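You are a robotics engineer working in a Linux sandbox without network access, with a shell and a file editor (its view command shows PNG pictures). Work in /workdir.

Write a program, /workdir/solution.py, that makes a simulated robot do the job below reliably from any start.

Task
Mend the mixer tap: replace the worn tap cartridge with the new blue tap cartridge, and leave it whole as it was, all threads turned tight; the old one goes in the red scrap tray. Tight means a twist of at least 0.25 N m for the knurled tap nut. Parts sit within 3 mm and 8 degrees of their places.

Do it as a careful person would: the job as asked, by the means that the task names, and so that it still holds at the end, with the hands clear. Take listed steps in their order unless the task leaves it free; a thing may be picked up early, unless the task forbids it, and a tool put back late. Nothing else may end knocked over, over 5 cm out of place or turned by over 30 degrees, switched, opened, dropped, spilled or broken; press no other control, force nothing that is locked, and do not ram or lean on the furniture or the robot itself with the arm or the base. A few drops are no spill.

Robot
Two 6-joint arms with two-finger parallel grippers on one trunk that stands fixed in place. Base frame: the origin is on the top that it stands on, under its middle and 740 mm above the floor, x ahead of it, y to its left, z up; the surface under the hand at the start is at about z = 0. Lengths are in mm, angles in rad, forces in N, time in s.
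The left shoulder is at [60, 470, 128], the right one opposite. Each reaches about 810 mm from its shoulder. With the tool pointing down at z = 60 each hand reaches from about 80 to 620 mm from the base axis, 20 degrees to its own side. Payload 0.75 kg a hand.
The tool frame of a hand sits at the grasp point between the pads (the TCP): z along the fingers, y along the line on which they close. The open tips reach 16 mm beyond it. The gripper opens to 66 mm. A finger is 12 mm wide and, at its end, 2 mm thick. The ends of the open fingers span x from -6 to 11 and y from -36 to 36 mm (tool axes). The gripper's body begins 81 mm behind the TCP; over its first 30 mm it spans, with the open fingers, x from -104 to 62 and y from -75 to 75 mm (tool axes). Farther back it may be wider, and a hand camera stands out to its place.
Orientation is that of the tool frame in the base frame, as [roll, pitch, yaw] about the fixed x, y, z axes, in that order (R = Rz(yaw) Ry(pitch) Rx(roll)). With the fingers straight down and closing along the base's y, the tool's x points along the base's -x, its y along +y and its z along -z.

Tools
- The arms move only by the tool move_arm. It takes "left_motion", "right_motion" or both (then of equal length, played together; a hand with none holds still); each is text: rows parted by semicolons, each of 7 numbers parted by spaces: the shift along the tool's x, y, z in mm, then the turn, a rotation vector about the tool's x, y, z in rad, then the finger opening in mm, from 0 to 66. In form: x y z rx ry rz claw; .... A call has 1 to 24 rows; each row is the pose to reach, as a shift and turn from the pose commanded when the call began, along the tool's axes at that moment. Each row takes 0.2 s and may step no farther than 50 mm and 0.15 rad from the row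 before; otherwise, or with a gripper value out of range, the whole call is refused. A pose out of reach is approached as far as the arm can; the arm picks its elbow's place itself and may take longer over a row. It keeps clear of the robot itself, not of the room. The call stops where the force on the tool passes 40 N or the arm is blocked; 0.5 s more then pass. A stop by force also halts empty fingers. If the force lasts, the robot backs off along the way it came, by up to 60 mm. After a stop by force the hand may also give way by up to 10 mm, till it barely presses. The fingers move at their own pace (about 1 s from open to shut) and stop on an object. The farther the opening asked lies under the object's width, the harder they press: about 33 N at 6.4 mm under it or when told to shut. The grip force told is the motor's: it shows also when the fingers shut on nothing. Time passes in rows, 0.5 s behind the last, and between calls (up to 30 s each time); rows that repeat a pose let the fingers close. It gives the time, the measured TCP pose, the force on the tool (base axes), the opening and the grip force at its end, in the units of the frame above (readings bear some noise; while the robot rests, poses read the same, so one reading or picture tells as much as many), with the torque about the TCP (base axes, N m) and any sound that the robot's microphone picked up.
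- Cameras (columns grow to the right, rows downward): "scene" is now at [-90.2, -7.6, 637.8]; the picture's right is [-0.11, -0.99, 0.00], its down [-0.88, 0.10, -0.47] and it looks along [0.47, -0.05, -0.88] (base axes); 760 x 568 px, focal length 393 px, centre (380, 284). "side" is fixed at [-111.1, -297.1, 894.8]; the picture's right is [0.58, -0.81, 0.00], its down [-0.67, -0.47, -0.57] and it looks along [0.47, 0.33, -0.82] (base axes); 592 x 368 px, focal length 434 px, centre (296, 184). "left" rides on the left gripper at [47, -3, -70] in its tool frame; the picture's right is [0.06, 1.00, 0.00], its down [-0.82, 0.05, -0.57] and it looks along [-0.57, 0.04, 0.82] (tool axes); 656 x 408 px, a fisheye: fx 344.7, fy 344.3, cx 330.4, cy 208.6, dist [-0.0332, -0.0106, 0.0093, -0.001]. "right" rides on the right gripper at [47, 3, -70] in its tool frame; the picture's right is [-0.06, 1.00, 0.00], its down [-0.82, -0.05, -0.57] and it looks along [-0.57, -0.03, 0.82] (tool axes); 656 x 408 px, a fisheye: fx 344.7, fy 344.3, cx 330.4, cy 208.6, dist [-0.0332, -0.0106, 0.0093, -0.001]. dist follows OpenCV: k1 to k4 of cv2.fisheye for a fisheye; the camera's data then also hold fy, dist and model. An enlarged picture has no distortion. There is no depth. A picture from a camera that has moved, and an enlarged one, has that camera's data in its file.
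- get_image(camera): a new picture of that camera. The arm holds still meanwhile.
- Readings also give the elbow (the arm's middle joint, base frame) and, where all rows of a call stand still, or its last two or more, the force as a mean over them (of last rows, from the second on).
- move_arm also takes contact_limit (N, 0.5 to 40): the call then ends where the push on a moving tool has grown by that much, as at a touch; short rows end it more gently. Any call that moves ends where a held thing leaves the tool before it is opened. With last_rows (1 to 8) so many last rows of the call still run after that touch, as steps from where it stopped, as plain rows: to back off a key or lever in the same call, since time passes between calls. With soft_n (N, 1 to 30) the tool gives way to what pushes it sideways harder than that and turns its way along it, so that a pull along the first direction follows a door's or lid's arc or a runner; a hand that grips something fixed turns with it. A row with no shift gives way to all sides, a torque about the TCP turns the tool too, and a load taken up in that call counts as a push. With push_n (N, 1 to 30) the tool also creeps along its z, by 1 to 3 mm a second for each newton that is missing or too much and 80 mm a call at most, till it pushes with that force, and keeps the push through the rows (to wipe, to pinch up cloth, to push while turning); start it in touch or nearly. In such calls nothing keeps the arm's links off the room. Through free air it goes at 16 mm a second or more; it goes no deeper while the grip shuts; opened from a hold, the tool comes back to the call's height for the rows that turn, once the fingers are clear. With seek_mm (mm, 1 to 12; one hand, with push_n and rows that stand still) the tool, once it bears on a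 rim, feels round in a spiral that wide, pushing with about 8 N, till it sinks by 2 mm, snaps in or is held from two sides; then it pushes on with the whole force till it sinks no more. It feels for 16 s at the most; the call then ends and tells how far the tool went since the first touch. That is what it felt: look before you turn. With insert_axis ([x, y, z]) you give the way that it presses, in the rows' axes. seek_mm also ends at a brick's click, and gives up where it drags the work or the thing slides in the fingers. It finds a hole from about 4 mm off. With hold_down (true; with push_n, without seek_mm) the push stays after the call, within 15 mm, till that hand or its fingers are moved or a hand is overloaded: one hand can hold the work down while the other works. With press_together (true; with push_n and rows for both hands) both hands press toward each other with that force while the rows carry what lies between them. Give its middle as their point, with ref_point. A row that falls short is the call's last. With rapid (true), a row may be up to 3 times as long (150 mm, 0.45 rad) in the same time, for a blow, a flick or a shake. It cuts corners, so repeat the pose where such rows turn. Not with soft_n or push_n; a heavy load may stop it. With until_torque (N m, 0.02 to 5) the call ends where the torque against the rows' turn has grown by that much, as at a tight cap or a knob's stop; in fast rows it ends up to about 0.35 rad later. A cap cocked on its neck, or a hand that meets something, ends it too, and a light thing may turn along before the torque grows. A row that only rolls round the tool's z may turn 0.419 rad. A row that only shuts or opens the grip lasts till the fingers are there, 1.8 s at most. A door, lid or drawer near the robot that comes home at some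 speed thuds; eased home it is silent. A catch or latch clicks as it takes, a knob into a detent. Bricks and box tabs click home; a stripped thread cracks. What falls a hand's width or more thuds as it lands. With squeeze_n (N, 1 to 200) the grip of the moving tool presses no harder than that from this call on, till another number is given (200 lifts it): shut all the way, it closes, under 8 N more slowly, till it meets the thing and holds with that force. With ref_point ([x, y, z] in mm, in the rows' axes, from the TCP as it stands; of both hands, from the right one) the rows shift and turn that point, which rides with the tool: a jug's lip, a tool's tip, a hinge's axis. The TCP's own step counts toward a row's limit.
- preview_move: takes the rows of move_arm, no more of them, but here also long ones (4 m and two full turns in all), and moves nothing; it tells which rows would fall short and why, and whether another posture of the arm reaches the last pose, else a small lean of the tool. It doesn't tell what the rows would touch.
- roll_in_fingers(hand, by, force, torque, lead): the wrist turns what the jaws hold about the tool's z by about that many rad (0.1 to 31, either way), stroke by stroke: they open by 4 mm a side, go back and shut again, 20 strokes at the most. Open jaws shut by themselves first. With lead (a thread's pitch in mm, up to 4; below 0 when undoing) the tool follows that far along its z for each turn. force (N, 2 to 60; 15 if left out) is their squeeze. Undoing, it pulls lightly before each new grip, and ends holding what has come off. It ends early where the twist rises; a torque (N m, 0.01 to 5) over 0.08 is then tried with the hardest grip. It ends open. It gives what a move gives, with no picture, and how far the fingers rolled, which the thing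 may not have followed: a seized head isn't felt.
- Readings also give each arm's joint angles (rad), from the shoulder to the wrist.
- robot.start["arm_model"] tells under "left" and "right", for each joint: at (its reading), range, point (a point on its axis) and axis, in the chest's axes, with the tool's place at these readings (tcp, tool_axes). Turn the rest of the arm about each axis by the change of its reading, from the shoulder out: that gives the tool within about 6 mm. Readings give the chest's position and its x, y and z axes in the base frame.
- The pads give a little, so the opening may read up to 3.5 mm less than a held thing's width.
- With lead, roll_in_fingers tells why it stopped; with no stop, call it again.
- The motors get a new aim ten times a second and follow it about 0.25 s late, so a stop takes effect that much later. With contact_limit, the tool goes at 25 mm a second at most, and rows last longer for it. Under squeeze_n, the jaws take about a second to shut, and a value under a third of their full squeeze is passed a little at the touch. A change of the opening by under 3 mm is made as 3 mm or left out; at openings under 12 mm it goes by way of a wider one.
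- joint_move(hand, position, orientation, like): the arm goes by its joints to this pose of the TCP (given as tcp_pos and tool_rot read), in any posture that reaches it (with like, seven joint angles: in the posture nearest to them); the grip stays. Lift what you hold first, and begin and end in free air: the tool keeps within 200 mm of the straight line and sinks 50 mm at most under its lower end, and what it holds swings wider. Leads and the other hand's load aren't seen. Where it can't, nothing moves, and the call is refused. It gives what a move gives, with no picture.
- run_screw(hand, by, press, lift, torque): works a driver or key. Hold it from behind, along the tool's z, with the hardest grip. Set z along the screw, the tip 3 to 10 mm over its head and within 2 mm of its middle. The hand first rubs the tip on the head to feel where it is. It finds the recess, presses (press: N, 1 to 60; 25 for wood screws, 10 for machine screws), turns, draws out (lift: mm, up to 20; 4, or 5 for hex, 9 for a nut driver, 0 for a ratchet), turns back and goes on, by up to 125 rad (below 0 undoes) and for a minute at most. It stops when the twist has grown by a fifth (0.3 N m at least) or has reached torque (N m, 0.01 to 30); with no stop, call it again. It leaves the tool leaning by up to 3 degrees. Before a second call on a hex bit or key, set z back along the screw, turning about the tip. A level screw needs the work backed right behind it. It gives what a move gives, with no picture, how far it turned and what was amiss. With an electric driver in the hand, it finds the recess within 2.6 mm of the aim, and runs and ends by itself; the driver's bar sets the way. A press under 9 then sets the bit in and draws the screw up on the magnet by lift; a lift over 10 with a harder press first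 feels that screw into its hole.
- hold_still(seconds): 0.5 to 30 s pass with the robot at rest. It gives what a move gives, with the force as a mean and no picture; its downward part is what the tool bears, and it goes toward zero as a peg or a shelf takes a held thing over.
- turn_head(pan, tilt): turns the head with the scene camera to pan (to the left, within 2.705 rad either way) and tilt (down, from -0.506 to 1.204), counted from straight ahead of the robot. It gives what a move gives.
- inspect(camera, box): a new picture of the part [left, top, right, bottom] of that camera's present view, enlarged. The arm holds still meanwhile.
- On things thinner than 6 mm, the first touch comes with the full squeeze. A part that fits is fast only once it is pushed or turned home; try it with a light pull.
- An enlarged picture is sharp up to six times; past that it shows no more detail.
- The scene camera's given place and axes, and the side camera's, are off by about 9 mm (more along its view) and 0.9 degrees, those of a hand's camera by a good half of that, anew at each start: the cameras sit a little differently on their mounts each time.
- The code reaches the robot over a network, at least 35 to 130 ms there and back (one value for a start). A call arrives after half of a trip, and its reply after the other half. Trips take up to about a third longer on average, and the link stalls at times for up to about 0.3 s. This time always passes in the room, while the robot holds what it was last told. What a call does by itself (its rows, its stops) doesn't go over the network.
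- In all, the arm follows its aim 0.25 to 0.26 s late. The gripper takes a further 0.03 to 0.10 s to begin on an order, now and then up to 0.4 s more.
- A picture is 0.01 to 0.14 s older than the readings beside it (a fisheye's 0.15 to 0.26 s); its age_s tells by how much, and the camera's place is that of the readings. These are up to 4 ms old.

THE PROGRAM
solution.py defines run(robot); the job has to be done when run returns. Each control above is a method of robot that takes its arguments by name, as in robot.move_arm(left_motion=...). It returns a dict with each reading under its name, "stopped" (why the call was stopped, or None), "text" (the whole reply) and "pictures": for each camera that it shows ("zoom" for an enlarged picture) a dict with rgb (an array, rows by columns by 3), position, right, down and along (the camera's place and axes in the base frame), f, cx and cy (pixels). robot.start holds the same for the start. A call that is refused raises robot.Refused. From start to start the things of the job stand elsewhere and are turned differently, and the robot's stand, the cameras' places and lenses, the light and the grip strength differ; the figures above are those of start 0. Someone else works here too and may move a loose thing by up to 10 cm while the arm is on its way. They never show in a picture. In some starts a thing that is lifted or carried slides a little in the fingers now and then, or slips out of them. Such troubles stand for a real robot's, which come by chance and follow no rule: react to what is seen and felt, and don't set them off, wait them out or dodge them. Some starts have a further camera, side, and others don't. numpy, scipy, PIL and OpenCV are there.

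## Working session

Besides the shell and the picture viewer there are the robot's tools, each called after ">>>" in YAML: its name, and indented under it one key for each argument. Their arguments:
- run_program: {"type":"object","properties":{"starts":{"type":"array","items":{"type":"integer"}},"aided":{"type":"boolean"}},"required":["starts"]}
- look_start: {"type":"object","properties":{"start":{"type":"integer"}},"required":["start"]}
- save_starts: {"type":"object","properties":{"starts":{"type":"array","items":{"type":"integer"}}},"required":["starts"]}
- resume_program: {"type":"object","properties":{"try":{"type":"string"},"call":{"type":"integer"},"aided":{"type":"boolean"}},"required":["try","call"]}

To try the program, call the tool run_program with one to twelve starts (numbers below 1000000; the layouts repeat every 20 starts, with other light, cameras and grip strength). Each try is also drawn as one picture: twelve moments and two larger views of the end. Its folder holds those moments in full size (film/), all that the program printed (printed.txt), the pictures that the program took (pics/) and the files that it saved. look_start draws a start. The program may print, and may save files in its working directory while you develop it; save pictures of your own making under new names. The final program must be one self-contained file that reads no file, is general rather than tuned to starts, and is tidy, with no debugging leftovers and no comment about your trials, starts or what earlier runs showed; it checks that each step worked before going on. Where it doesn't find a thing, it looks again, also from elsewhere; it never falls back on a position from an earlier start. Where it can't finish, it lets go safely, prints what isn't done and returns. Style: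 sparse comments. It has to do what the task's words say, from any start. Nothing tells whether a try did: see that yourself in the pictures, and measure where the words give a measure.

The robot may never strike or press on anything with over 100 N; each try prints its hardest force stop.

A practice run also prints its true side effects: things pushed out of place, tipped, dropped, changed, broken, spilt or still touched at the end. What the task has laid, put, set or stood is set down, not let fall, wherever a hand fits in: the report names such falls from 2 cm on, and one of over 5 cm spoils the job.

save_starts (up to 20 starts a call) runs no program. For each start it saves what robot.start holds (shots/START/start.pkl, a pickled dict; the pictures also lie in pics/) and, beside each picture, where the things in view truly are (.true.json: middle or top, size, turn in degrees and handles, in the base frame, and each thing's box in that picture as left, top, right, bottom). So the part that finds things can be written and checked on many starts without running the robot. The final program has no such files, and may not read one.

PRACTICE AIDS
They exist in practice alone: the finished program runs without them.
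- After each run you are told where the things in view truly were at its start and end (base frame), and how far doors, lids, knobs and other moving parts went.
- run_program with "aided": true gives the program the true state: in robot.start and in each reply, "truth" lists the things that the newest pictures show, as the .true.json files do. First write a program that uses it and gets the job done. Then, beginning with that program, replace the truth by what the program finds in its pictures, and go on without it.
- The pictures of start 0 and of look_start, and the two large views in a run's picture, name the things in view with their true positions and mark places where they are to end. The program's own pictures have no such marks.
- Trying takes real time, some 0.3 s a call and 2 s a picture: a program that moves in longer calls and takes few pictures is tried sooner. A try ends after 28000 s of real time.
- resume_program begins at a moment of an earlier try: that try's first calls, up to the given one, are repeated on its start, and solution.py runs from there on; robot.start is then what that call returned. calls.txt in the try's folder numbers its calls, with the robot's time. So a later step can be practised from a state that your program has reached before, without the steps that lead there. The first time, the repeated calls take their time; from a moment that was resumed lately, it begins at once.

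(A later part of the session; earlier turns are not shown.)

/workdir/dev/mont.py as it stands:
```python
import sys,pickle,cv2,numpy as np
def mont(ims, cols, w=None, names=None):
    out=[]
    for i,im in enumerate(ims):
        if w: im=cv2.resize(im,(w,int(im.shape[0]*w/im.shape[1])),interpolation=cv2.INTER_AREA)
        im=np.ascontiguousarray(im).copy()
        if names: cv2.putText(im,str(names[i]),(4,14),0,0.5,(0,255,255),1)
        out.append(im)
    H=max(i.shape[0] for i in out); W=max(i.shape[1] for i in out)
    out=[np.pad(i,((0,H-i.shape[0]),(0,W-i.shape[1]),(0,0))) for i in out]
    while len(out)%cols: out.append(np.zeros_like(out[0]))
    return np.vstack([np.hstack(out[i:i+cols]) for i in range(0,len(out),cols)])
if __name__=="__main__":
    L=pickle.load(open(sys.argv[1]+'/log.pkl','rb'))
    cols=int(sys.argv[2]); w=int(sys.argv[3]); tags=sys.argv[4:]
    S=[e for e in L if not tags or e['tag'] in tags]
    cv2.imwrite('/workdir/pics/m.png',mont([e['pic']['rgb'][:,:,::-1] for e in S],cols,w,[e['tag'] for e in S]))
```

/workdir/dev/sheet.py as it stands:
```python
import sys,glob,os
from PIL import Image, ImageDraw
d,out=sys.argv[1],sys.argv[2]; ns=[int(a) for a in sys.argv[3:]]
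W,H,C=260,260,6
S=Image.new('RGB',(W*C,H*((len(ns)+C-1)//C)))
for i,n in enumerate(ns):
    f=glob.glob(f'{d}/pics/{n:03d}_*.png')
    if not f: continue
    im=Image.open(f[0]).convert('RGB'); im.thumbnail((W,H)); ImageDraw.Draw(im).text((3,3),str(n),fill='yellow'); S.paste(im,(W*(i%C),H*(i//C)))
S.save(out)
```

```bash
cd /workdir && cut -c1-230 runs/056_start146/log.txt | sed -n 130,330p | grep -v "^  #.* r [0-9]* \[ 0.   *0.   *0.   *0.   *0. " | head -170; cat dev/build.sh; ls dev
```

```text
  #108 t=124.5 r 1 [-0.35 -0.42  3.14  0.01  0.   -0.   45.  ]  p=[200.0, -104.8, 162.0] w=43.7 g=0.1 F=[-3.6, -10.2, 35.1] T=[0.73, 0.08, 0.19] 
  #109 t=125.3 r 1 [-0.33 -0.34  3.17  0.01  0.01 -0.01 45.  ]  p=[200.0, -104.9, 162.1] w=44.2 g=0.1 F=[-5.6, -13.7, 31.7] T=[0.75, -0.11, 0.08] 
  #111 t=128.2 r 7 [  1.8    1.14 -29.92  -0.     0.    -0.01  19.  ]  p=[199.7, -102.4, 184.0] w=28.0 g=30.8 F=[0.5, -0.2, -3.3] T=[0.14, -0.13, 0.0] 
! RECOVER ring the ring slipped out of the fingers [1.6 2.3 190.2 | -0.1 -0.2 179.4]
  #113 t=130.6 r 2 [ 0.23 -0.37  1.51  0.    0.    0.   66.  ]  p=[199.7, -101.9, 185.8] w=66.1 g=0.0 F=[2.0, 4.5, 0.7] T=[-0.17, -0.02, -0.01] 
  #114 t=132.6 r 7 [  3.64   1.59 -58.14   0.     0.    -0.01  66.  ]  p=[199.4, -102.4, 242.9] w=66.1 g=0.1 F=[-0.3, -1.3, -3.4] T=[0.16, -0.03, -0.01] 
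  #115 t=133.6 r 2 [ 1.   -1.67  0.06 -0.   -0.   -0.01 66.  ]  p=[199.2, -102.3, 243.3] w=66.1 g=0.1 F=[1.6, 2.9, -0.2] T=[-0.01, 0.06, 0.0] 
  #116 pic {'camera': 'right', 'box': [110, 0, 550, 240]}
   sight jump [ 0.76  0.55 -0.44]
   SEATED ring [0.7 -0.1 0.0 | -0.4 -0.1 -0.0] 0.76 TRUE c=0 0 148 foot=144 yaw=7 tilt=0
  #117 t=135.2 r 3 [-3.11 -3.7  36.73  0.   -0.01  0.   45.  ]  p=[199.0, -105.5, 207.7] w=45.1 g=0.1 F=[2.2, 6.5, 1.9] T=[-0.1, 0.13, 0.01] 
  #118 pic {'camera': 'right', 'box': [110, 0, 550, 240]}
   sight jump [-0.53  0.04  0.33]
  #119 t=137.0 r 5 [-3.27 -0.56 30.66 -0.   -0.    0.01 45.  ]  p=[199.8, -105.7, 179.4] w=45.1 g=0.0 F=[1.8, 4.8, 1.9] T=[-0.11, 0.12, 0.02] 
  #120 t=137.8 r 1 [-1.12 -0.17  9.42  0.01  0.01  0.01 45.  ]  p=[201.2, -106.6, 173.4] w=45.1 g=0.1 F=[1.1, 2.2, 1.8] T=[-0.18, 0.01, 0.01] 
  #121 t=138.5 r 1 [ 0.44  0.6   7.55  0.01  0.01  0.   45.  ]  p=[201.4, -105.8, 168.7] w=45.1 g=0.1 F=[0.1, -1.2, 1.0] T=[-0.04, 0.02, 0.01] 
  #122 t=139.4 r 1 [ 0.62 -0.13  4.82  0.    0.   -0.01 45.  ]  p=[201.1, -106.7, 164.1] w=45.1 g=0.1 F=[0.2, 1.0, 2.5] T=[-0.15, 0.02, 0.01] 
  #123 pic {'camera': 'right', 'box': [110, 0, 550, 240]}
   sight jump [-0.78 -0.51  0.32]
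  #124 t=140.4 r 1 [ 0.02  1.39  2.62 -0.    0.   -0.01 45.  ]  p=[201.4, -105.9, 163.0] w=44.8 g=0.0 F=[0.3, -0.3, 3.3] T=[-0.17, 0.08, 0.04] 
  #125 t=141.2 r 1 [ 0.01  0.45  5.51 -0.    0.   -0.   45.  ]  p=[201.5, -105.4, 162.8] w=43.7 g=0.0 F=[0.0, -4.5, 15.5] T=[-0.02, 0.04, 0.06] 
  #126 t=142.0 r 1 [-0.05 -0.18  7.34  0.   -0.    0.01 45.  ]  p=[201.5, -105.2, 162.4] w=43.1 g=0.1 F=[-2.5, -9.5, 26.1] T=[0.14, 0.11, 0.08] 
  #127 t=142.8 r 1 [ 0.18 -0.32  3.95  0.02  0.    0.01 45.  ]  p=[201.5, -105.3, 162.4] w=43.1 g=0.2 F=[-3.1, -11.7, 28.3] T=[0.4, 0.13, 0.12] 
  #128 t=143.6 r 1 [ 0.14 -0.21  3.92  0.02  0.    0.01 45.  ]  p=[201.4, -105.4, 162.3] w=43.4 g=0.0 F=[-5.3, -16.0, 26.7] T=[0.57, 0.07, 0.2] 
  #130 t=147.0 r 7 [  1.49   1.39 -29.93  -0.     0.    -0.01  19.  ]  p=[201.5, -101.7, 166.6] w=28.3 g=29.8 F=[-0.2, -1.0, -3.4] T=[0.19, -0.11, -0.03] 
  #131 t=149.0 r 7 [  3.17  -3.5  -38.03  -0.03   0.    -0.03  19.  ]  p=[199.5, -104.4, 195.0] w=28.3 g=29.3 F=[0.4, 0.9, -4.3] T=[0.14, -0.09, 0.0] 
  #132 pic {'camera': 'right', 'box': [110, 0, 550, 240]}
   sight jump [ 0.56  0.55 -0.62]
   in hand ring [0.0 0.0 0.0 | -0.0 0.0 -0.0] 0.38 at [-0.7 0.2 183.9 | 0.7 1.8 0.4] TRUE c=-2 -3 181 foot=175 yaw=8 tilt=3 [0.26, 0.26, 0.26]
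  #133 t=150.6 r 2 [  0.28  -0.75 -10.48  -0.03  -0.01   0.    19.  ]  p=[198.6, -105.8, 206.7] w=28.3 g=29.8 F=[1.2, 1.7, -1.7] T=[-0.15, 0.11, 0.04] 
  #134 pic {'camera': 'scene'}
   spot [116.0 -252.0 0.0 | 0.0 0.0 -0.7] 192.5218842433353
  #135 t=154.4 r 14 [  65.72 -156.46  175.09    0.01   -0.02    0.05   19.  ]  p=[115.4, -248.2, 41.4] w=28.3 g=29.3 F=[-0.1, 0.3, 3.4] T=[-0.15, 0.03, 0.05] 
  #136 pic {'camera': 'right', 'box': [110, 0, 550, 240]}
   in hand ring [-0.0 0.0 0.0 | -0.0 0.0 -0.0] 0.38 at [-80.3 -141.6 28.8 | -0.9 -2.3 0.1] TRUE c=-86 -146 28 foot=23 yaw=8 tilt=2 [0.18, 0.23, 0.16]
  #137 t=155.8 r 1 [ 2.01 -7.98  8.4   0.04  0.01  0.   19.  ]  p=[112.4, -255.7, 32.4] w=28.3 g=30.0 F=[0.7, 0.9, 2.7] T=[0.0, -0.03, 0.05] 
  #138 t=156.6 r 1 [-0.58 -0.09  6.65  0.01 -0.   -0.   19.  ]  p=[112.2, -255.9, 25.6] w=28.3 g=30.0 F=[0.1, 0.1, 1.7] T=[-0.17, 0.07, -0.01] 
  #139 t=157.4 r 1 [-0.73  0.17  3.81 -0.01 -0.01  0.   19.  ]  p=[112.3, -256.4, 22.4] w=28.3 g=29.9 F=[1.3, 0.8, 2.9] T=[-0.16, 0.08, 0.0] 
  #140 t=158.2 r 1 [-0.63  0.55  2.62 -0.    0.   -0.   19.  ]  p=[112.8, -255.5, 20.4] w=28.3 g=29.3 F=[-0.6, 1.2, 3.5] T=[-0.16, 0.0, 0.05] 
   down [116.1 -251.7 5.2 | -0.2 -0.1 -0.7] TRUE c=112 -257 5 foot=0 yaw=7 tilt=1
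  #144 t=164.6 r 7 [  3.93   5.6  -37.45  -0.01   0.    -0.01  44.6 ]  p=[111.0, -255.5, 48.8] w=44.2 g=0.1 F=[0.0, 0.5, -4.4] T=[0.16, -0.11, 0.02] 
TAKE OFF nut
  #145 t=168.0 r 14 [ -63.16  158.98 -160.93   -0.01    0.01   -0.05   65.  ]  p=[196.9, -105.9, 212.3] w=65.2 g=0.1 F=[-1.2, -4.8, -1.4] T=[-0.19, 0.0, 0.01] 
  #146 t=168.8 r 1 [-1.89  0.86  5.73  0.    0.    0.   65.  ]  p=[198.6, -102.3, 209.3] w=65.2 g=0.0 F=[-0.3, -0.2, 2.3] T=[-0.17, 0.06, 0.04] 
  #147 t=169.6 r 1 [-0.16 -2.25  2.18  0.01  0.    0.   65.  ]  p=[199.3, -102.5, 207.4] w=65.2 g=0.1 F=[-0.4, -0.7, 1.4] T=[0.1, -0.03, -0.01] 
  #148 t=170.3 r 1 [ 0.5  -2.08  0.72  0.01  0.    0.   65.  ]  p=[198.6, -104.9, 204.3] w=65.2 g=0.1 F=[0.6, 2.0, 1.4] T=[0.17, -0.05, -0.02] 
  #149 pic {'camera': 'right', 'box': [110, 0, 550, 240]}
   sight jump [0.   0.11 0.33]
  #150 t=172.6 r 7 [-3.13 -1.95 51.33  0.   -0.    0.01 65.  ]  p=[197.5, -108.1, 156.0] w=65.2 g=0.1 F=[0.2, 1.0, 3.3] T=[-0.17, 0.01, 0.0] 
  #151 t=173.3 r 1 [-1.41  1.98 10.11 -0.   -0.    0.   65.  ]  p=[198.4, -105.9, 146.1] w=65.2 g=0.2 F=[0.1, 0.6, 3.0] T=[-0.18, 0.05, 0.05] 
  #152 t=174.1 r 1 [-0.31 -0.32  4.28 -0.   -0.    0.   65.  ]  p=[198.3, -105.8, 142.0] w=65.2 g=0.1 F=[0.7, 0.9, 3.3] T=[-0.17, 0.04, 0.05] 
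  #153 t=174.9 r 1 [-0.29 -0.41  2.15 -0.   -0.    0.   65.  ]  p=[198.5, -105.7, 139.5] w=65.2 g=0.0 F=[1.2, 1.3, 2.5] T=[-0.2, 0.06, 0.0] 
  #154 pic {'camera': 'right', 'box': [110, 0, 550, 240]}
   sight jump [-0.68 -1.23  0.27]
  #155 t=176.0 r 1 [-0.69  0.74  1.92 -0.   -0.    0.   65.  ]  p=[198.7, -105.3, 137.9] w=65.2 g=0.1 F=[0.0, 0.7, 1.7] T=[-0.15, 0.06, 0.03] 
  #156 t=176.8 r 1 [-0.7   0.25  4.33 -0.   -0.    0.   65.  ]  p=[198.9, -104.7, 133.0] w=65.2 g=0.1 F=[0.6, 0.7, 2.5] T=[-0.17, 0.01, 0.03] 
  #157 t=177.5 r 1 [-0.45 -0.35  2.38  0.01  0.   -0.   65.  ]  p=[199.0, -105.3, 130.1] w=65.2 g=0.1 F=[-0.4, -0.7, 1.2] T=[0.02, 0.03, -0.04] 
  #160 t=181.3 r 1 [ 0.  0. -4.  0.  0.  0. 39.]  p=[195.7, -104.8, 127.9] w=48.7 g=30.9 F=[-2.4, -0.2, -4.8] T=[0.25, -0.24, -0.03] 
  #162 t=185.5 r 1 [ 0.   0.   2.7  0.   0.   0.  39. ]  p=[195.4, -102.2, 129.2] w=47.6 g=27.9 F=[-1.3, 4.8, 3.5] T=[-0.14, 0.02, -0.04] 
  #166 t=191.9 r 1 [ 0.  0. -4.  0.  0.  0. 39.]  p=[195.4, -104.2, 127.2] w=47.0 g=27.4 F=[-2.6, 1.6, -7.3] T=[0.23, -0.02, 0.03] 
  #168 t=196.1 r 1 [ 0.   0.   2.7  0.   0.   0.  39. ]  p=[193.6, -103.7, 127.7] w=45.9 g=32.6 F=[-2.1, 3.3, 1.1] T=[-0.28, -0.14, -0.03] 
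  #172 t=203.4 r 1 [ 0.  0. -4.  0.  0.  0. 39.]  p=[195.8, -104.8, 126.6] w=46.2 g=32.4 F=[-1.3, 1.4, -9.2] T=[0.29, -0.05, 0.03] 
  #174 t=207.6 r 1 [ 0.   0.   2.7  0.   0.   0.  39. ]  p=[192.6, -104.5, 127.3] w=45.6 g=31.0 F=[-2.9, 2.3, 5.2] T=[-0.41, -0.1, -0.04] 
  #178 t=214.8 r 1 [ 0.  0. -4.  0.  0.  0. 39.]  p=[195.7, -104.1, 126.8] w=45.9 g=32.7 F=[1.2, 9.4, -8.4] T=[-0.09, -0.01, 0.05] 
  #180 t=220.0 r 6 [ -0.96  -1.1  -15.95   0.    -0.    -0.    39.  ]  p=[193.6, -106.2, 139.5] w=45.4 g=31.0 F=[-1.0, 4.1, -5.9] T=[0.17, 0.02, 0.0] 
   pulled 12.767158073614326 [-1.   4.1 -5.9]
  #181 t=220.9 r 2 [ -0.89  -0.87 -13.95   0.    -0.    -0.    39.  ]  p=[197.7, -108.0, 154.1] w=45.4 g=30.9 F=[0.1, 0.4, -4.1] T=[0.17, -0.01, -0.05] 
  #183 t=225.7 r 7 [  2.47   0.13 -29.91  -0.     0.    -0.01  39.  ]  p=[198.7, -107.7, 183.0] w=45.4 g=31.1 F=[-0.6, 0.5, -4.2] T=[0.17, -0.02, -0.05] 
  #184 t=227.5 r 6 [  2.04   3.1  -24.87  -0.03  -0.02  -0.01  39.  ]  p=[200.1, -103.8, 208.5] w=45.4 g=31.7 F=[0.0, 0.8, -4.0] T=[0.15, -0.01, 0.05] 
  #185 pic {'camera': 'right', 'box': [110, 0, 550, 240]}
   sight jump [ 0.52  0.62 -0.41]
   in hand nut [0.0 0.0 0.0 | 0.0 0.0 0.0] 0.38 at [1.7 1.2 194.5 | 0.1 -0.3 -0.2] TRUE c=2 -2 216 foot=202 yaw=-89 tilt=1 [0.26, 0.24, 0.22]
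  #186 t=229.1 r 1 [ 1.67 -1.21  0.29  0.01 -0.   -0.   39.  ]  p=[198.6, -104.1, 209.8] w=45.4 g=31.5 F=[0.2, 2.0, -3.9] T=[0.16, 0.0, -0.02] 
  #187 pic {'camera': 'scene'}
   spot [324.0 -416.0 0.0 | 0.0 0.0 -0.7] 202.61300726052886
  #188 t=234.2 r 20 [-150.94 -309.16  156.09   -0.03   -0.05    0.04   39.  ]  p=[323.6, -411.6, 44.9] w=45.4 g=30.6 F=[-0.1, -0.2, 1.0] T=[0.03, 0.17, -0.03] 
  #189 pic {'camera': 'right', 'box': [110, 0, 550, 240]}
   in hand nut [0.0 0.0 -0.0 | -0.0 0.0 0.0] 0.38 at [129.1 -304.9 29.5 | -0.6 -1.8 0.1] TRUE c=121 -313 54 foot=40 yaw=-88 tilt=1 [0.29, 0.26, 0.26]
  #190 t=235.7 r 1 [ 2.04 -6.6   9.22  0.03  0.01  0.   39.  ]  p=[320.4, -416.8, 35.3] w=45.4 g=30.7 F=[0.5, 0.0, 1.2] T=[0.04, 0.16, -0.02] 
  #191 t=236.4 r 1 [-0.67 -0.92  7.02  0.01 -0.    0.01 39.  ]  p=[321.4, -418.5, 27.3] w=45.4 g=31.0 F=[0.8, -1.3, 2.5] T=[0.01, 0.15, -0.06] 
  #192 t=237.2 r 1 [ 0.58  0.72  3.1  -0.    0.   -0.   39.  ]  p=[321.1, -418.2, 24.1] w=45.4 g=30.9 F=[0.8, -1.1, 2.0] T=[0.01, 0.15, 0.0] 
  #193 t=238.0 r 1 [ 0.31  0.42  1.89 -0.    0.   -0.   39.  ]  p=[320.7, -416.8, 22.6] w=45.4 g=31.1 F=[0.3, -0.6, 1.3] T=[0.01, 0.17, -0.01] 
   down [324.1 -415.1 1.6 | 0.0 0.1 -0.6] TRUE c=320 -421 26 foot=12 yaw=-88 tilt=1
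  #197 t=244.4 r 7 [  1.28   6.92 -44.93  -0.01   0.    -0.01  61.9 ]  p=[315.5, -414.2, 55.0] w=61.6 g=0.0 F=[0.2, 1.0, -3.9] T=[-0.06, -0.17, 0.0] 
SCRAP worn cartridge
  #198 t=248.8 r 19 [ 149.18  303.99 -130.82    0.03    0.03   -0.03   30.  ]  p=[201.2, -107.2, 208.5] w=30.5 g=0.2 F=[-1.5, -3.9, -1.0] T=[-0.11, 0.11, 0.02] 
  #199 t=249.6 r 1 [ 0.71  1.74  1.83 -0.01  0.02 -0.   30.  ]  p=[199.9, -104.0, 207.3] w=30.5 g=0.1 F=[-1.4, -3.4, -0.6] T=[-0.18, -0.01, -0.02] 
  #200 pic {'camera': 'right', 'box': [110, 0, 550, 240]}
   sight jump [-0.08 -0.34  0.36]
  #201 t=250.8 r 2 [-1.42 -0.95 18.71 -0.    0.01  0.   30.  ]  p=[200.4, -102.5, 192.0] w=30.5 g=0.0 F=[-0.6, 1.2, 1.8] T=[-0.15, 0.03, 0.02] 
  #202 t=251.6 r 1 [-0.65 -2.55 10.36  0.01  0.    0.   30.  ]  p=[200.4, -104.7, 181.6] w=30.5 g=0.1 F=[0.3, 0.5, 3.3] T=[-0.14, 0.02, 0.0] 
  #203 t=252.4 r 1 [-0.08 -0.23  4.09 -0.   -0.    0.   30.  ]  p=[200.5, -104.2, 177.5] w=30.5 g=0.1 F=[0.7, 1.0, 2.5] T=[-0.16, 0.02, 0.03] 
  #204 t=253.2 r 1 [ 0.16 -0.71  1.96  0.   -0.    0.   30.  ]  p=[200.3, -104.8, 175.5] w=30.5 g=0.0 F=[1.4, 0.1, 2.7] T=[-0.17, 0.06, 0.0] 
  #205 pic {'camera': 'right', 'box': [110, 0, 550, 240]}
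   sight jump [-0.47  0.05 -0.2 ]
  #206 t=254.2 r 1 [-0.52 -0.25  1.73  0.   -0.    0.   30.  ]  p=[201.0, -105.6, 172.4] w=30.5 g=0.1 F=[-0.1, 0.6, 1.0] T=[-0.1, 0.11, 0.03] 
  #207 t=255.0 r 1 [ 0.21  0.45  2.67 -0.    0.   -0.   30.  ]  p=[201.0, -105.4, 170.6] w=30.5 g=0.1 F=[-0.1, -0.4, 3.3] T=[-0.14, 0.13, 0.03] 
  #208 t=255.8 r 1 [ 0.2   0.21  2.87  0.    0.   -0.   30.  ]  p=[201.2, -105.2, 168.4] w=30.5 g=0.0 F=[0.2, 1.1, 2.2] T=[-0.15, 0.02, 0.01] 
  #209 t=257.0 r 2 [0. 0. 0. 0. 0. 0. 0.]  p=[200.7, -103.9, 167.8] w=16.8 g=32.6 F=[1.3, 4.6, 6.0] T=[-0.11, 0.01, 0.03] 
! RECOVER worn cartridge the worn cartridge was not gripped [2.5 1.2 174.0 | 0.2 0.6 179.8]
  #211 t=259.6 r 2 [-0.32  0.83 -0.71 -0.01 -0.    0.   66.  ]  p=[200.5, -104.7, 166.5] w=66.1 g=0.1 F=[-0.8, -0.7, 0.9] T=[-0.09, 0.02, -0.04] 
  #212 t=260.8 r 3 [  1.69   0.81 -25.18  -0.     0.    -0.01  66.  ]  p=[200.0, -105.2, 184.9] w=66.1 g=0.0 F=[-0.9, -2.4, -2.2] T=[0.14, -0.05, 0.0] 
  #213 t=261.8 r 2 [ 1.87  0.23  0.13 -0.01 -0.01 -0.01 66.  ]  p=[200.0, -102.9, 185.5] w=66.1 g=0.1 F=[3.4, 6.7, 1.6] T=[-0.13, 0.1, 0.02] 
  #214 pic {'camera': 'right', 'box': [110, 0, 550, 240]}
   sight jump [ 0.42  0.21 -0.17]
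   SEATED worn cartridge [0.4 0.5 -0.6 | -0.2 -0.0 0.1] 0.76 TRUE c=-2 1 140 foot=100 yaw=0 tilt=0
  #215 t=263.2 r 2 [  0.16  -1.32 -10.89  -0.    -0.    -0.01  30.  ]  p=[198.9, -106.1, 192.3] w=30.0 g=0.0 F=[-0.9, 1.4, -3.7] T=[0.2, 0.02, -0.05] 
  #216 t=264.0 r 1 [-0.97  1.39 -3.29 -0.01 -0.   -0.   30.  ]  p=[200.0, -103.8, 197.6] w=30.0 g=0.0 F=[0.9, -0.7, -3.0] T=[0.17, -0.02, -0.03] 
  #217 pic {'camera': 'right', 'box': [110, 0, 550, 240]}
   sight jump [-0.4  -0.22 -0.66]
  #218 t=265.0 r 1 [-1.43 -0.66  8.56 -0.   -0.    0.01 30.  ]  p=[200.5, -102.8, 192.8] w=30.0 g=0.0 F=[2.7, 5.4, 2.1] T=[-0.09, 0.09, 0.0] 
  #219 t=265.8 r 1 [-1.08 -1.9  10.76  0.01  0.    0.01 30.  ]  p=[200.8, -105.2, 182.8] w=30.0 g=0.0 F=[2.2, 4.9, 0.9] T=[-0.18, 0.05, 0.0] 
  #220 t=266.6 r 1 [-0.28  0.66  4.82  0.    0.    0.   30.  ]  p=[201.4, -104.6, 179.3] w=30.0 g=0.0 F=[1.6, 3.2, 1.7] T=[-0.19, 0.03, 0.04] 
  #221 t=267.4 r 1 [ 0.35 -0.02  3.33  0.01  0.    0.   30.  ]  p=[201.3, -104.6, 179.1] w=30.0 g=0.1 F=[0.2, -0.8, 1.1] T=[-0.04, -0.02, 0.0] 
  #222 t=268.2 r 1 [ 0.2  -0.04  4.15  0.01  0.   -0.01 30.  ]  p=[201.7, -104.5, 176.2] w=30.0 g=0.0 F=[-0.4, 0.9, 1.1] T=[-0.04, 0.02, -0.03] 
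  #223 pic {'camera': 'right', 'box': [110, 0, 550, 240]}
   sight jump [-0.06  0.25  0.73]
  #224 t=269.2 r 1 [ 0.59 -0.32  3.    0.    0.   -0.   30.  ]  p=[201.3, -105.0, 173.9] w=30.0 g=0.0 F=[0.8, 0.8, 1.9] T=[-0.16, 0.06, 0.01] 
  #225 t=270.0 r 1 [ 0.09  0.15  4.68 -0.   -0.   -0.   30.  ]  p=[201.3, -104.9, 169.9] w=30.0 g=0.0 F=[0.2, 1.3, 2.8] T=[-0.15, 0.04, 0.03] 
  #226 t=270.8 r 1 [ 0.16  0.03  2.65 -0.    0.   -0.   30.  ]  p=[200.3, -104.5, 166.8] w=30.0 g=0.1 F=[0.5, 0.8, 2.2] T=[-0.14, 0.02, 0.06] 
  #227 t=272.0 r 2 [0. 0. 0. 0. 0. 0. 0.]  p=[199.7, -103.5, 166.5] w=16.8 g=33.1 F=[0.5, 1.3, 6.0] T=[-0.18, 0.01, 0.0] 
! RECOVER worn cartridge the worn cartridge was not gripped [1.4 1.7 172.6 | 0.2 0.3 -179.6]
  #229 t=274.6 r 2 [ 0.11  0.74 -2.07 -0.01 -0.   -0.   66.  ]  p=[199.5, -104.5, 164.3] w=66.1 g=0.0 F=[-1.2, -1.5, -0.5] T=[0.13, -0.09, -0.01] 
  #230 t=275.8 r 3 [  1.76   0.83 -27.48  -0.     0.    -0.01  66.  ]  p=[199.1, -105.0, 184.2] w=66.1 g=0.0 F=[-0.9, -0.7, -3.0] T=[0.11, -0.06, -0.02] 
  #231 t=276.8 r 2 [ 0.93  0.01  0.01 -0.02 -0.    0.01 66.  ]  p=[199.3, -102.9, 186.8] w=66.1 g=0.1 F=[2.5, 7.2, 1.6] T=[-0.13, 0.08, 0.02] 
  #232 pic {'camera': 'right', 'box': [110, 0, 550, 240]}
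   sight jump [ 0.25 -0.29 -0.27]
   SEATED worn cartridge [0.4 0.3 -0.6 | -0.1 0.0 0.4] 0.8 TRUE c=-2 1 140 foot=100 yaw=0 tilt=0
  #233 t=278.2 r 2 [-0.79 -1.05 -9.69  0.    0.   -0.   30.  ]  p=[198.7, -104.9, 192.4] w=30.0 g=0.1 F=[-0.3, -0.3, -3.4] T=[0.15, -0.12, 0.07] 
  #234 t=279.0 r 1 [-1.28  0.66 -3.3  -0.   -0.   -0.   30.  ]  p=[200.0, -103.5, 196.1] w=30.0 g=0.1 F=[0.4, 0.4, -3.4] T=[0.18, 0.02, -0.04] 
  #235 pic {'camera': 'right', 'box': [110, 0, 550, 240]}
   sight jump [-0.02  0.38  0.  ]
  #236 t=280.0 r 1 [-1.41 -1.28  7.44  0.   -0.   -0.   30.  ]  p=[201.5, -103.1, 192.9] w=30.0 g=0.0 F=[2.8, 6.7, 2.1] T=[-0.12, 0.13, 0.02] 
  #237 t=280.8 r 1 [-0.15 -1.98 11.32  0.01 -0.    0.   30.  ]  p=[201.2, -105.3, 182.4] w=30.0 g=0.1 F=[2.7, 6.1, 1.9] T=[-0.12, 0.12, 0.01] 
  #238 t=281.6 r 1 [ 0.08  0.32  4.87  0.    0.    0.   30.  ]  p=[201.1, -105.2, 178.4] w=30.0 g=0.0 F=[2.9, 4.6, 1.1] T=[-0.09, 0.1, 0.0] 
  #239 t=282.4 r 1 [ 0.09  0.22  2.85  0.01  0.    0.   30.  ]  p=[201.5, -105.5, 178.1] w=30.0 g=0.1 F=[1.8, 3.5, 1.2] T=[-0.07, 0.09, 0.01] 
  #240 t=283.2 r 1 [ 0.45  0.44  3.59  0.01  0.01  0.   30.  ]  p=[201.3, -105.7, 176.7] w=30.0 g=0.0 F=[-0.5, -0.1, 2.0] T=[-0.11, 0.0, 0.02] 
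  #241 t=284.0 r 1 [ 0.37  0.71  2.2   0.01  0.    0.   30.  ]  p=[201.0, -105.4, 173.5] w=30.0 g=0.1 F=[-1.4, -3.9, -1.1] T=[0.13, -0.07, 0.02] 
  #242 pic {'camera': 'right', 'box': [110, 0, 550, 240]}
   sight jump [-0.22 -0.57  1.55]
  #243 t=285.0 r 1 [ 0.12  0.79  1.62 -0.    0.    0.   30.  ]  p=[198.8, -104.5, 172.7] w=30.0 g=0.1 F=[-1.6, -2.6, 0.2] T=[0.05, -0.08, 0.01] 
  #244 t=285.8 r 1 [-2.4  -0.14  4.68 -0.   -0.    0.   30.  ]  p=[201.3, -103.3, 168.9] w=30.0 g=0.1 F=[0.2, 2.2, 2.1] T=[-0.2, 0.1, 0.06] 
  #245 t=286.6 r 1 [ 0.14 -1.54  3.04  0.   -0.   -0.   30.  ]  p=[200.8, -104.8, 165.0] w=30.0 g=0.1 F=[0.4, 1.8, 2.2] T=[-0.15, 0.01, 0.0] 
  #246 t=287.8 r 2 [0. 0. 0. 0. 0. 0. 0.]  p=[200.3, -103.4, 164.9] w=16.8 g=33.2 F=[1.3, 4.1, 2.7] T=[-0.06, 0.02, -0.03] 
! RECOVER worn cartridge the worn cartridge was not gripped [2.1 1.8 172.4 | 0.0 0.3 -179.6]
  #248 t=290.4 r 2 [ 0.56  1.5  -0.96 -0.01  0.   -0.   66.  ]  p=[200.7, -104.9, 163.8] w=65.8 g=0.1 F=[-0.1, -2.0, 0.2] T=[-0.01, -0.06, 0.03] 
  #249 t=291.8 r 3 [  1.61   0.82 -26.59  -0.     0.    -0.01  66.  ]  p=[200.3, -105.4, 183.1] w=65.8 g=0.1 F=[-0.3, -0.6, -2.9] T=[0.13, -0.11, 0.0] 
  #250 t=292.8 r 2 [ 2.23  0.49  0.13 -0.02 -0.    0.01 66.  ]  p=[200.4, -102.1, 185.7] w=65.8 g=0.1 F=[3.6, 6.7, 2.6] T=[-0.2, 0.0, -0.01] 
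  #251 pic {'camera': 'right', 'box': [110, 0, 550, 240]}
   sight jump [ 0.12  0.18 -1.44]
   SEATED worn cartridge [0.3 0.5 -0.6 | -0.1 -0.0 0.5] 0.76 TRUE c=-2 1 140 foot=100 yaw=1 tilt=0
  #252 t=294.2 r 2 [  0.35  -1.84 -10.65   0.    -0.01  -0.01  30.  ]  p=[198.7, -105.9, 191.7] w=29.7 g=0.1 F=[0.5, 0.3, -3.1] T=[0.19, 0.0, -0.04] 
  #253 t=295.0 r 1 [-1.21  1.5  -3.77 -0.01 -0.   -0.01 30.  ]  p=[199.5, -104.2, 196.1] w=29.7 g=0.0 F=[0.1, 0.4, -2.7] T=[0.18, 0.01, 0.0] 
  #254 pic {'camera': 'right', 'box': [110, 0, 550, 240]}
   sight jump [-0.26  0.3  -1.01]
  #255 t=296.0 r 1 [-1.81 -0.2   6.68 -0.   -0.    0.01 30.  ]  p=[202.1, -102.4, 193.0] w=29.7 g=0.0 F=[2.3, 7.0, 1.6] T=[-0.13, 0.08, 0.05] 
  #256 t=296.8 r 1 [ 0.57 -2.39 10.66  0.01  0.01  0.01 30.  ]  p=[200.9, -105.1, 184.2] w=29.7 g=0.1 F=[2.0, 6.8, 1.2] T=[-0.15, 0.02, 0.06] 
  #257 t=297.6 r 1 [-0.26  0.56  5.84 -0.    0.    0.   30.  ]  p=[200.9, -104.8, 180.5] w=29.7 g=0.0 F=[1.2, 3.7, 1.8] T=[-0.15, -0.02, 0.0] 
  #258 t=298.4 r 1 [-0.16  0.23  4.17  0.    0.    0.   30.  ]  p=[200.5, -103.9, 179.6] w=29.7 g=0.1 F=[0.6, 2.1, 3.1] T=[-0.18, -0.01, 0.0] 
  #259 t=299.2 r 1 [-0.67 -0.73  4.24  0.01 -0.   -0.   30.  ]  p=[201.5, -105.1, 177.0] w=29.7 g=0.0 F=[0.0, 0.7, 1.7] T=[-0.04, 0.06, 0.0] 
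  #260 pic {'camera': 'right', 'box': [110, 0, 550, 240]}
   sight jump [ 0.1  -0.17  1.29]
  #261 t=300.2 r 1 [ 0.49  0.4   3.99  0.01  0.   -0.   30.  ]  p=[201.3, -105.2, 173.5] w=29.7 g=0.1 F=[-0.3, 1.2, 3.4] T=[-0.12, 0.08, 0.01] 
  #262 t=301.0 r 1 [ 0.24  0.4   4.51  0.   -0.   -0.   30.  ]  p=[201.2, -104.8, 168.0] w=29.7 g=0.0 F=[0.8, -0.1, 3.1] T=[-0.15, 0.09, 0.01] 
  #263 t=302.2 r 2 [0. 0. 0. 0. 0. 0. 0.]  p=[200.6, -103.6, 168.0] w=16.8 g=33.0 F=[1.5, 0.9, 4.4] T=[-0.08, -0.02, 0.0] 
! RECOVER worn cartridge the worn cartridge was not gripped [2.4 1.5 174.3 | -0.0 0.1 -179.6]
  #265 t=305.0 r 2 [ 0.5   0.79 -1.43 -0.01  0.   -0.   66.  ]  p=[200.9, -104.3, 166.4] w=66.1 g=0.0 F=[0.6, 0.2, 0.9] T=[-0.19, 0.03, 0.0] 
  #266 t=306.2 r 3 [  1.59   0.66 -25.18  -0.     0.    -0.01  66.  ]  p=[200.7, -104.2, 185.1] w=66.1 g=0.2 F=[-0.8, -1.7, -3.3] T=[0.18, -0.08, -0.03] 
  #267 t=307.2 r 2 [ 2.63 -0.72  0.12 -0.02 -0.    0.01 66.  ]  p=[199.3, -102.7, 186.5] w=66.1 g=0.1 F=[3.0, 7.1, 1.5] T=[-0.2, 0.04, 0.03] 
  #268 pic {'camera': 'right', 'box': [110, 0, 550, 240]}
#!/bin/bash
# dev/build.sh [RUN CALL]
cd /workdir
( cat src/[a-y]_*.py dev/spy.py; if [ -n "$1" ]; then echo "REPLAY = ('$1', $2)"; else echo "REPLAY = None"; fi; echo "DROPS = ${DROPS:-None}"; cat dev/main.py ) > solution.py
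python -m py_compile solution.py
XX.pkl
base0.py
build.sh
chk.py
e1.py
e2.py
e3.py
e4.py
e5.py
e6.py
e7.py
ev.sh
exp.py
final.py
final_v15.py
final_v16.py
fitboard0.py
hidden.py
lg.sh
lib.py
lib0.py
main.py
mont.py
mv.py
obs1.pkl
obs2.pkl
odd.sh
off.py
p1.py
p2.py
p3.py
recsheet.py
sheet.py
spy.py
src_v1
src_v10
src_v11
src_v12
src_v13
src_v14
src_v15
src_v16
src_v2
src_v3
src_v4
src_v5
src_v6
src_v7
src_v8
src_v9
t1.py
t10.py
t11.py
t12.py
t13.py
t14.py
t15.py
t16.py
t17.py
t18.py
t19.py
t2.py
t3.py
t4.py
t5.py
t6.py
t7.py
t8.py
t9.py
tidy.py
u1.py
u2.py
u3.py
u4.py
u5.py
u6.py
u7.py
u8.py
u9.py
v1.py
v2.py
views.pkl
vis0.py
w1.py
w2.py
w3.py
w4.py
w5.py
w6.py
w7.py
w8.py
x1.py
x10.py
x11.py
x12.py
x13.py
x14.py
x15.py
x16.py
x17.py
x18.py
x19.py
x2.py
x3.py
x4.py
x5.py
x6.py
x7.py
x8.py
x9.py
y1.py
y2.py
```

```bash
cd /workdir && python dev/sheet.py runs/056_start146 /tmp/s.png 4 42 52 85 92 118 134 137 && echo ok
```

```text
ok
```

View /tmp/s.png

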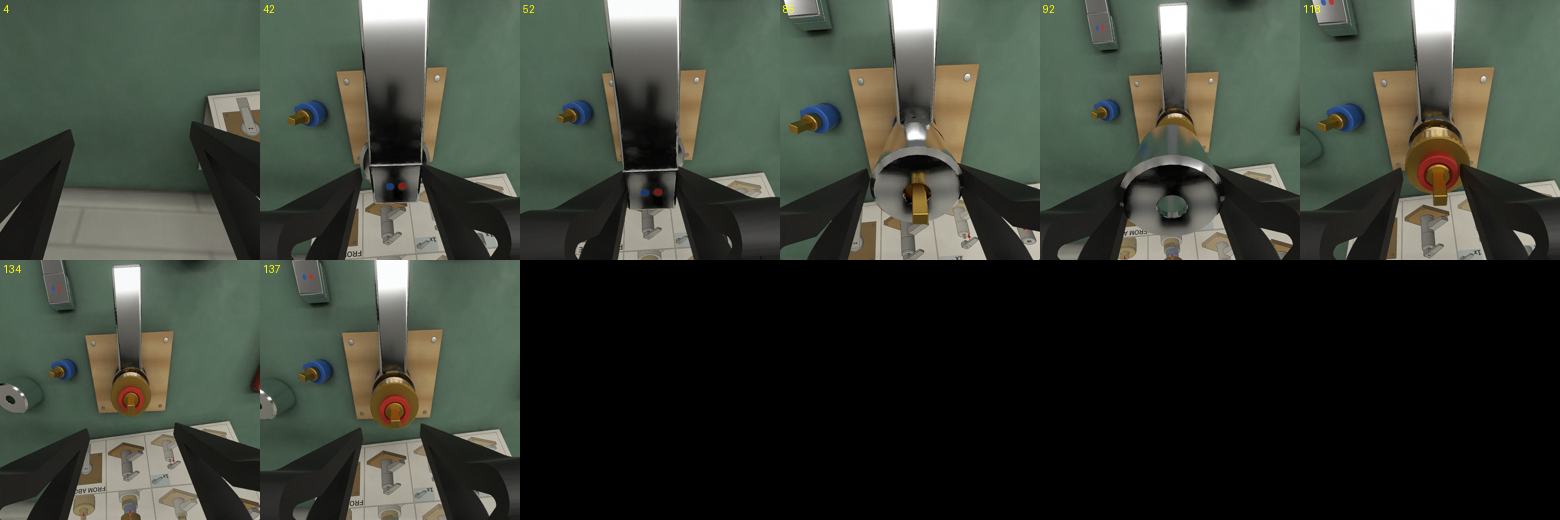

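```bash
cd /workdir && cat dev/spy.py dev/main.py dev/lib.py | head -220; cat runs/056_start146/pics/004_zoom.json; ls runs/056_start146/pics/*true* 2>/dev/null | head
```

```text
# ---- development only
import pickle, json, time, traceback, sys
np.set_printoptions(precision=2, suppress=True, linewidth=250)
_LOGF = None
def say(*a):
    global _LOGF
    if _LOGF is None: _LOGF = open("log.txt", "w")
    print(*a, file=_LOGF, flush=True)
def show(T):
    return "[%.1f %.1f %.1f | %.1f %.1f %.1f]" % (*T[:3, 3], *np.degrees([T[0, 2], T[1, 2], np.arctan2(T[1, 0], T[0, 0])]))
class Spy:
    KEYS = {"lever": "mixer lever", "dome": "chrome dome", "ring": "hot limit ring", "nut": "knurled tap nut", "worn cartridge": "worn tap cartridge", "blue cartridge": "blue tap cartridge"}
    def __init__(s, robot, replay=()):
        s.r, s.start, s.Refused, s.n, s.job, s.replay = robot, robot.start, robot.Refused, 0, None, list(replay)
        if s.replay: s.start = s.replay.pop(0)
        s.dropped = []
        s.out = open("record.pkl", "wb"); s.keep(dict(s.start))
        s.truth = {t["name"]: t for t in s.start.get("truth") or [] if "centre" in t}
        s.origin = np.array(s.truth["chrome dome"]["centre"]) * [1, 1, 0] if "chrome dome" in s.truth else None
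    def keep(s, item):
        pickle.dump(item, s.out); s.out.flush()
    def true(s, part, tap=None):
        t = s.truth.get(s.KEYS[part.name])
        if not t or s.origin is None: return ""
        c = np.array(t["centre"]) - s.origin + (0 if tap is not None or s.job.tap is None else s.job.tap[:3, 3])
        return "TRUE c=%.0f %.0f %.0f foot=%.0f yaw=%.0f tilt=%.0f" % (*c, t["foot_top_z"][0], (t["yaw"] + 270) % 360 - 180, t["tilt"])
    def meddle(s, kw):
        """Deliberate drops, to practise on."""
        side = "left" if "left_motion" in kw else "right"
        a = getattr(s.job, side)
        if not DROPS or not a.load or len(kw) > 1: return kw
        rows = np.array([r.split() for r in kw[side + "_motion"].split(";")], float)
        if len(rows) < 4 or norm(rows[-1, :3]) < 25 or rows[:, 6].max() > a.held - 3: return kw
        rng = np.random.default_rng(int(abs(sum(s.start["right_tcp_pos"])) * 10) + 1000 * s.n + DROPS.get("seed", 0))
        name = a.load.name
        if s.dropped.count(name) >= 1 or rng.random() > DROPS.get(name.split()[-1], DROPS["all"]): return kw
        s.dropped.append(name)
        k = rng.integers(1, min(len(rows), 14))
        at = a.T @ nudge(rows[k])
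        clear = at[2, 3] > 70 and (norm(gap(at, s.job.tap)[:2]) > 30 or at[2, 3] > s.job.top + 60)
        tip = rng.uniform(-0.35, 0.35) * (rng.random() < 0.6) * clear
        if "cartridge" in name and DROPS.get("tip"): tip = rng.choice([-1, 1]) * DROPS["tip"] * clear
        out = rows[:k + 1].copy()
        out[:, 4] += np.clip(tip, -0.02 * (1 + np.arange(k + 1)), 0.02 * (1 + np.arange(k + 1)))
        extra = [out[-1] + [0, 0, 0, 0, (tip - (out[-1, 4] - rows[k, 4])) * t, 0, 0] for t in (0.34, 0.67, 1)] if tip else []
        out = np.vstack([out] + extra)
        if not tip: out[-1:, 6] = min(66, a.held + 7)
        hold = np.tile(out[-1], (6, 1)); hold[:3, 6] = min(66, a.held + 7); hold[3:, 6] = a.claw
        say("! DROP", name, show(inv(s.job.tap) @ at), round(tip, 2))
        return a.motion(np.vstack([out, hold]))
    def __getattr__(s, name):
        def call(**kw):
            old = bool(s.replay)
            if old:
                e = s.replay.pop(0); r = e["reply"]
                if e["name"] != name: raise RuntimeError(f"replay differs at {s.n + 1}: {e['name']} / {name}")
            else:
                if name == "move_arm": kw = s.meddle(kw)
                r = getattr(s.r, name)(**kw)
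            s.n += 1
            for t in r.get("truth") or []:
                if "centre" in t: s.truth[t["name"]] = t
            side = "left" if "left_motion" in kw or kw.get("camera") == "left" else "right"
            a = s.job and getattr(s.job, side)
            s.keep(dict(n=s.n, name=name, kw=kw, reply=dict(r), T=a and a.T, mount=a and a.mount, tap=s.job and s.job.tap, hold=s.job and s.job.hold))
            if "right_tcp_pos" in r:
                extra = [l for l in r["text"].split("\n") if not l.startswith(("left_", "right_", "chest", "head", "time", "right joints", "left joints", "stops so"))]
                opts = {k: (np.round(v, 2) if k == "insert_axis" else v) for k, v in kw.items() if not k.endswith("motion")}
                mo = kw.get("right_motion") or kw.get("left_motion") or ""
                last = np.array(mo.split(";")[-1].split(), float) if mo else ""
                g = lambda k: r[f"{side}_{k}"]
                say(f"  #{s.n} t={r['time']} {side[0]} {mo.count(';') + 1 if mo else name} {last} {opts or ''} p={g('tcp_pos')} w={g('grip_width')} g={g('grip_force')} F={g('wrist_force')} T={g('wrist_torque')} {' | '.join(extra)}")
            else:
                say(f"  #{s.n} pic {kw}")
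            return r
        return call
def records(path):
    out = []
    with open(path, "rb") as f:
        while True:
            try: out.append(pickle.load(f))
            except (EOFError, pickle.UnpicklingError): return out
def run(robot):
    replay = ()
    if REPLAY:
        import glob
        replay = records(glob.glob(f"/workdir/runs/{REPLAY[0]}*")[0] + "/record.pkl")[:REPLAY[1] + 1]
    spy = Spy(robot, replay)
    try:
        spy.job = Job(spy)
        if DROPS and DROPS.get("spun"):
            job, fetch, seen = spy.job, spy.job.fetch, set()
            def forced(arm, part):
                if part.name in ("ring", "dome") and part.name not in seen and part.spot is not None:
                    seen.add(part.name)
                    n = (int(abs(sum(spy.start["right_tcp_pos"])) * 10) + len(part.name)) % 3
                    ways = job.ways
                    def once(p, spot, *a):
                        for w in ways(p, spot, *a):
                            if job.fetched or abs(wrap(heading(w.spot) - heading(spot))) > 0.3 + 0.52 * n:
                                job.fetched = True
                                yield w
                    job.ways, job.fetched = once, False
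                    try: return fetch(arm, part)
                    finally: del job.ways
                return fetch(arm, part)
            job.fetch = forced
        spy.job.mend()
        print("calls", spy.n)
    except Exception:
        say(traceback.format_exc()); print(traceback.format_exc()[-600:])
import sys,pickle,glob,json,time
exec("".join(open(f).read() for f in sorted(glob.glob('/workdir/src/[a-y]_*.py'))))
np.set_printoptions(precision=2, suppress=True, linewidth=220)
sys.path.insert(0,'/workdir/dev')
from mont import mont
def load(run):
    return {e['n']:e for e in pickle.load(open(glob.glob(f'/workdir/runs/{run}*')[0]+'/log.pkl','rb'))}
def truth(e,name):
    for t in e['truth'] or []:
        if name in t['name'] and 'centre' in t: return t
def save(ims,cols=3,w=None,names=None,path='/workdir/pics/m.png'):
    cv2.imwrite(path,mont([np.clip(i,0,255).astype(np.uint8)[:,:,::-1] for i in ims],cols,w,names))
def dots(im,uv,col=(0,255,255),r=1):
    for p in np.reshape(uv,(-1,2)):
        if np.isfinite(p).all() and abs(p).max()<5000: cv2.circle(im,(int(p[0]*16),int(p[1]*16)),int(r*16),col,-1,cv2.LINE_AA,4)
import itertools
def grid(T,**ax):
    keys='x y z rx ry rz'.split(); out=[]
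    for c in itertools.product(*[ax.get(k,[0]) for k in keys]): out.append(T@nudge(np.array(c,float)))
    return out
def vw(e):
    v=View(e['pic']); 
    if e['cam']!='scene': v.T=e['T']@e['mount']
    return v
def draw(v,shape,X,zoom=1):
    im=v.rgb.astype(np.uint8).copy(); P,D=shape.edges((inv(X)@v.T)[:3,3]); uv=v.project(apply(X,P))
    c=(uv.min(0)+uv.max(0))/2; h=max(uv.max(0)-uv.min(0))/2*1.15; s=328/h
    im=cv2.warpAffine(im,np.array([[s,0,328-s*c[0]],[0,s,328-s*c[1]]]),(656,656),flags=cv2.INTER_CUBIC)
    dots(im,(uv-c)*s+328,(0,255,255),1.2); return im
def measure(build,p0,items,free,rounds=4,spread=np.array([9,9,9,.02,.02,.02])):
    p=dict(p0); Xs=[X for v,X in items]
    for it in range(rounds):
        sh=build(**p); obs=[]
        for i,(v,X0) in enumerate(items):
            Xs[i],q=fit_shape(v,sh,Xs[i],X0,spread,reaches=(4,2.5) if it<2 else (2.5,2)); obs.append((fit_shape.last,q))
        # sensitivities of the edge points by nearest correspondence
        rows=[];rhs=[]
        shs={k:build(**{**p,k:p[k]+0.02}) for k in free}
        for i,(v,X0) in enumerate(items):
            (P,seen,n,res),q=obs[i]; T=inv(v.T)@Xs[i]
            idx=np.array([np.argmin(norm(sh.lines[:,:3]-a,axis=1)) for a in P]); on=norm(sh.lines[idx,:3]-P,axis=1)<1e-6
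            f=lambda Q,T=T:((v.pix(apply(T,Q))-seen)*n).sum(1)
            r0=f(P); J=np.zeros((len(P),len(free)+6*len(items)))
            for j,k in enumerate(free):
                if len(shs[k].lines)==len(sh.lines): J[:,j]=(f(P+shs[k].lines[idx,:3]-sh.lines[idx,:3])-r0)/0.02
            for j in range(6): J[:,len(free)+6*i+j]=(f(P,T@nudge(np.eye(6)[j]*1e-4))-r0)/1e-4
            w=on/np.sqrt(1+(r0/1.0)**2)
            rows.append(J*w[:,None]); rhs.append(-r0*w)
            Jp=np.zeros((6,J.shape[1])); Jp[:,len(free)+6*i:len(free)+6*i+6]=np.diag(1/spread); rows.append(Jp); E=inv(X0)@Xs[i]; rhs.append(-np.r_[E[:3,3],rotvec(E[:3,:3])]/spread)
        rows.append(np.eye(len(free),rows[0].shape[1])); rhs.append(np.zeros(len(free)))
        d=np.linalg.lstsq(np.vstack(rows),np.concatenate(rhs),rcond=None)[0]
        for j,k in enumerate(free): p[k]+=d[j]
        for i in range(len(items)): Xs[i]=Xs[i]@nudge(d[len(free)+6*i:][:6])
    print({k:round(float(x),2) for k,x in p.items()},[round(o[1],2) for o in obs])
    return build(**p),Xs
def start(e,name,sh,h,rng=6,ry=[0]):
    v=vw(e); t=truth(e,name); X=upright(np.array(t['centre'])-[0,0,h/2])
    a=np.arange(-rng,rng+.1,1.)
    X2=best_guess(v,sh,grid(X,x=a,y=a,z=np.arange(-4,4.1,2),ry=ry),2.0)
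    return v,X2
tap=upright([350,-150,0])
def seen(e,sp=False):
    v=View(e['pic']); g=fit_board(v,inv(tap)@e['T']@e['mount'],8,sp)
    if g is None: return None
    v.T=g[0]; return v
def shot(s):
    st=pickle.load(open(f'/workdir/shots/{s}/start.pkl','rb'))
    T={}
    for f in glob.glob(f'/workdir/shots/{s}/pics/*.true.json'):
        tr=json.load(open(f)); tr=tr if isinstance(tr,list) else tr['things']
        for t in tr:
            if 'centre' in t: T[t['name']]=t
    return st,T
def classes(v):
    im=np.zeros_like(v.rgb)
    for k,c in dict(mat=(0,110,0),red=(255,0,0),blue=(0,0,255),brass=(255,255,0),wood=(170,100,40),grey=(200,200,200)).items(): im[v.mask(k)>0]=c
    return im

def rec(run):
    out=[]
    with open(glob.glob(f'/workdir/runs/{run}*')[0]+'/record.pkl','rb') as f:
        while True:
            try: out.append(pickle.load(f))
            except (EOFError,pickle.UnpicklingError): return out
def rv(e):
    p=e['reply']['pictures']; v=View(p.get('zoom') or p['scene'])
    if e['kw'].get('camera') not in ('scene',None): v.T=e['T']@e['mount']
    return v
{"position": [236.8, -407.3, 364.8], "right": [0.0644, 0.9979, 0.0062], "down": [0.8206, -0.0565, 0.5687], "along": [0.5679, -0.0315, -0.8225], "f": 487.5, "cx": 328.7, "cy": 380.9, "age_s": 0.223}
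```

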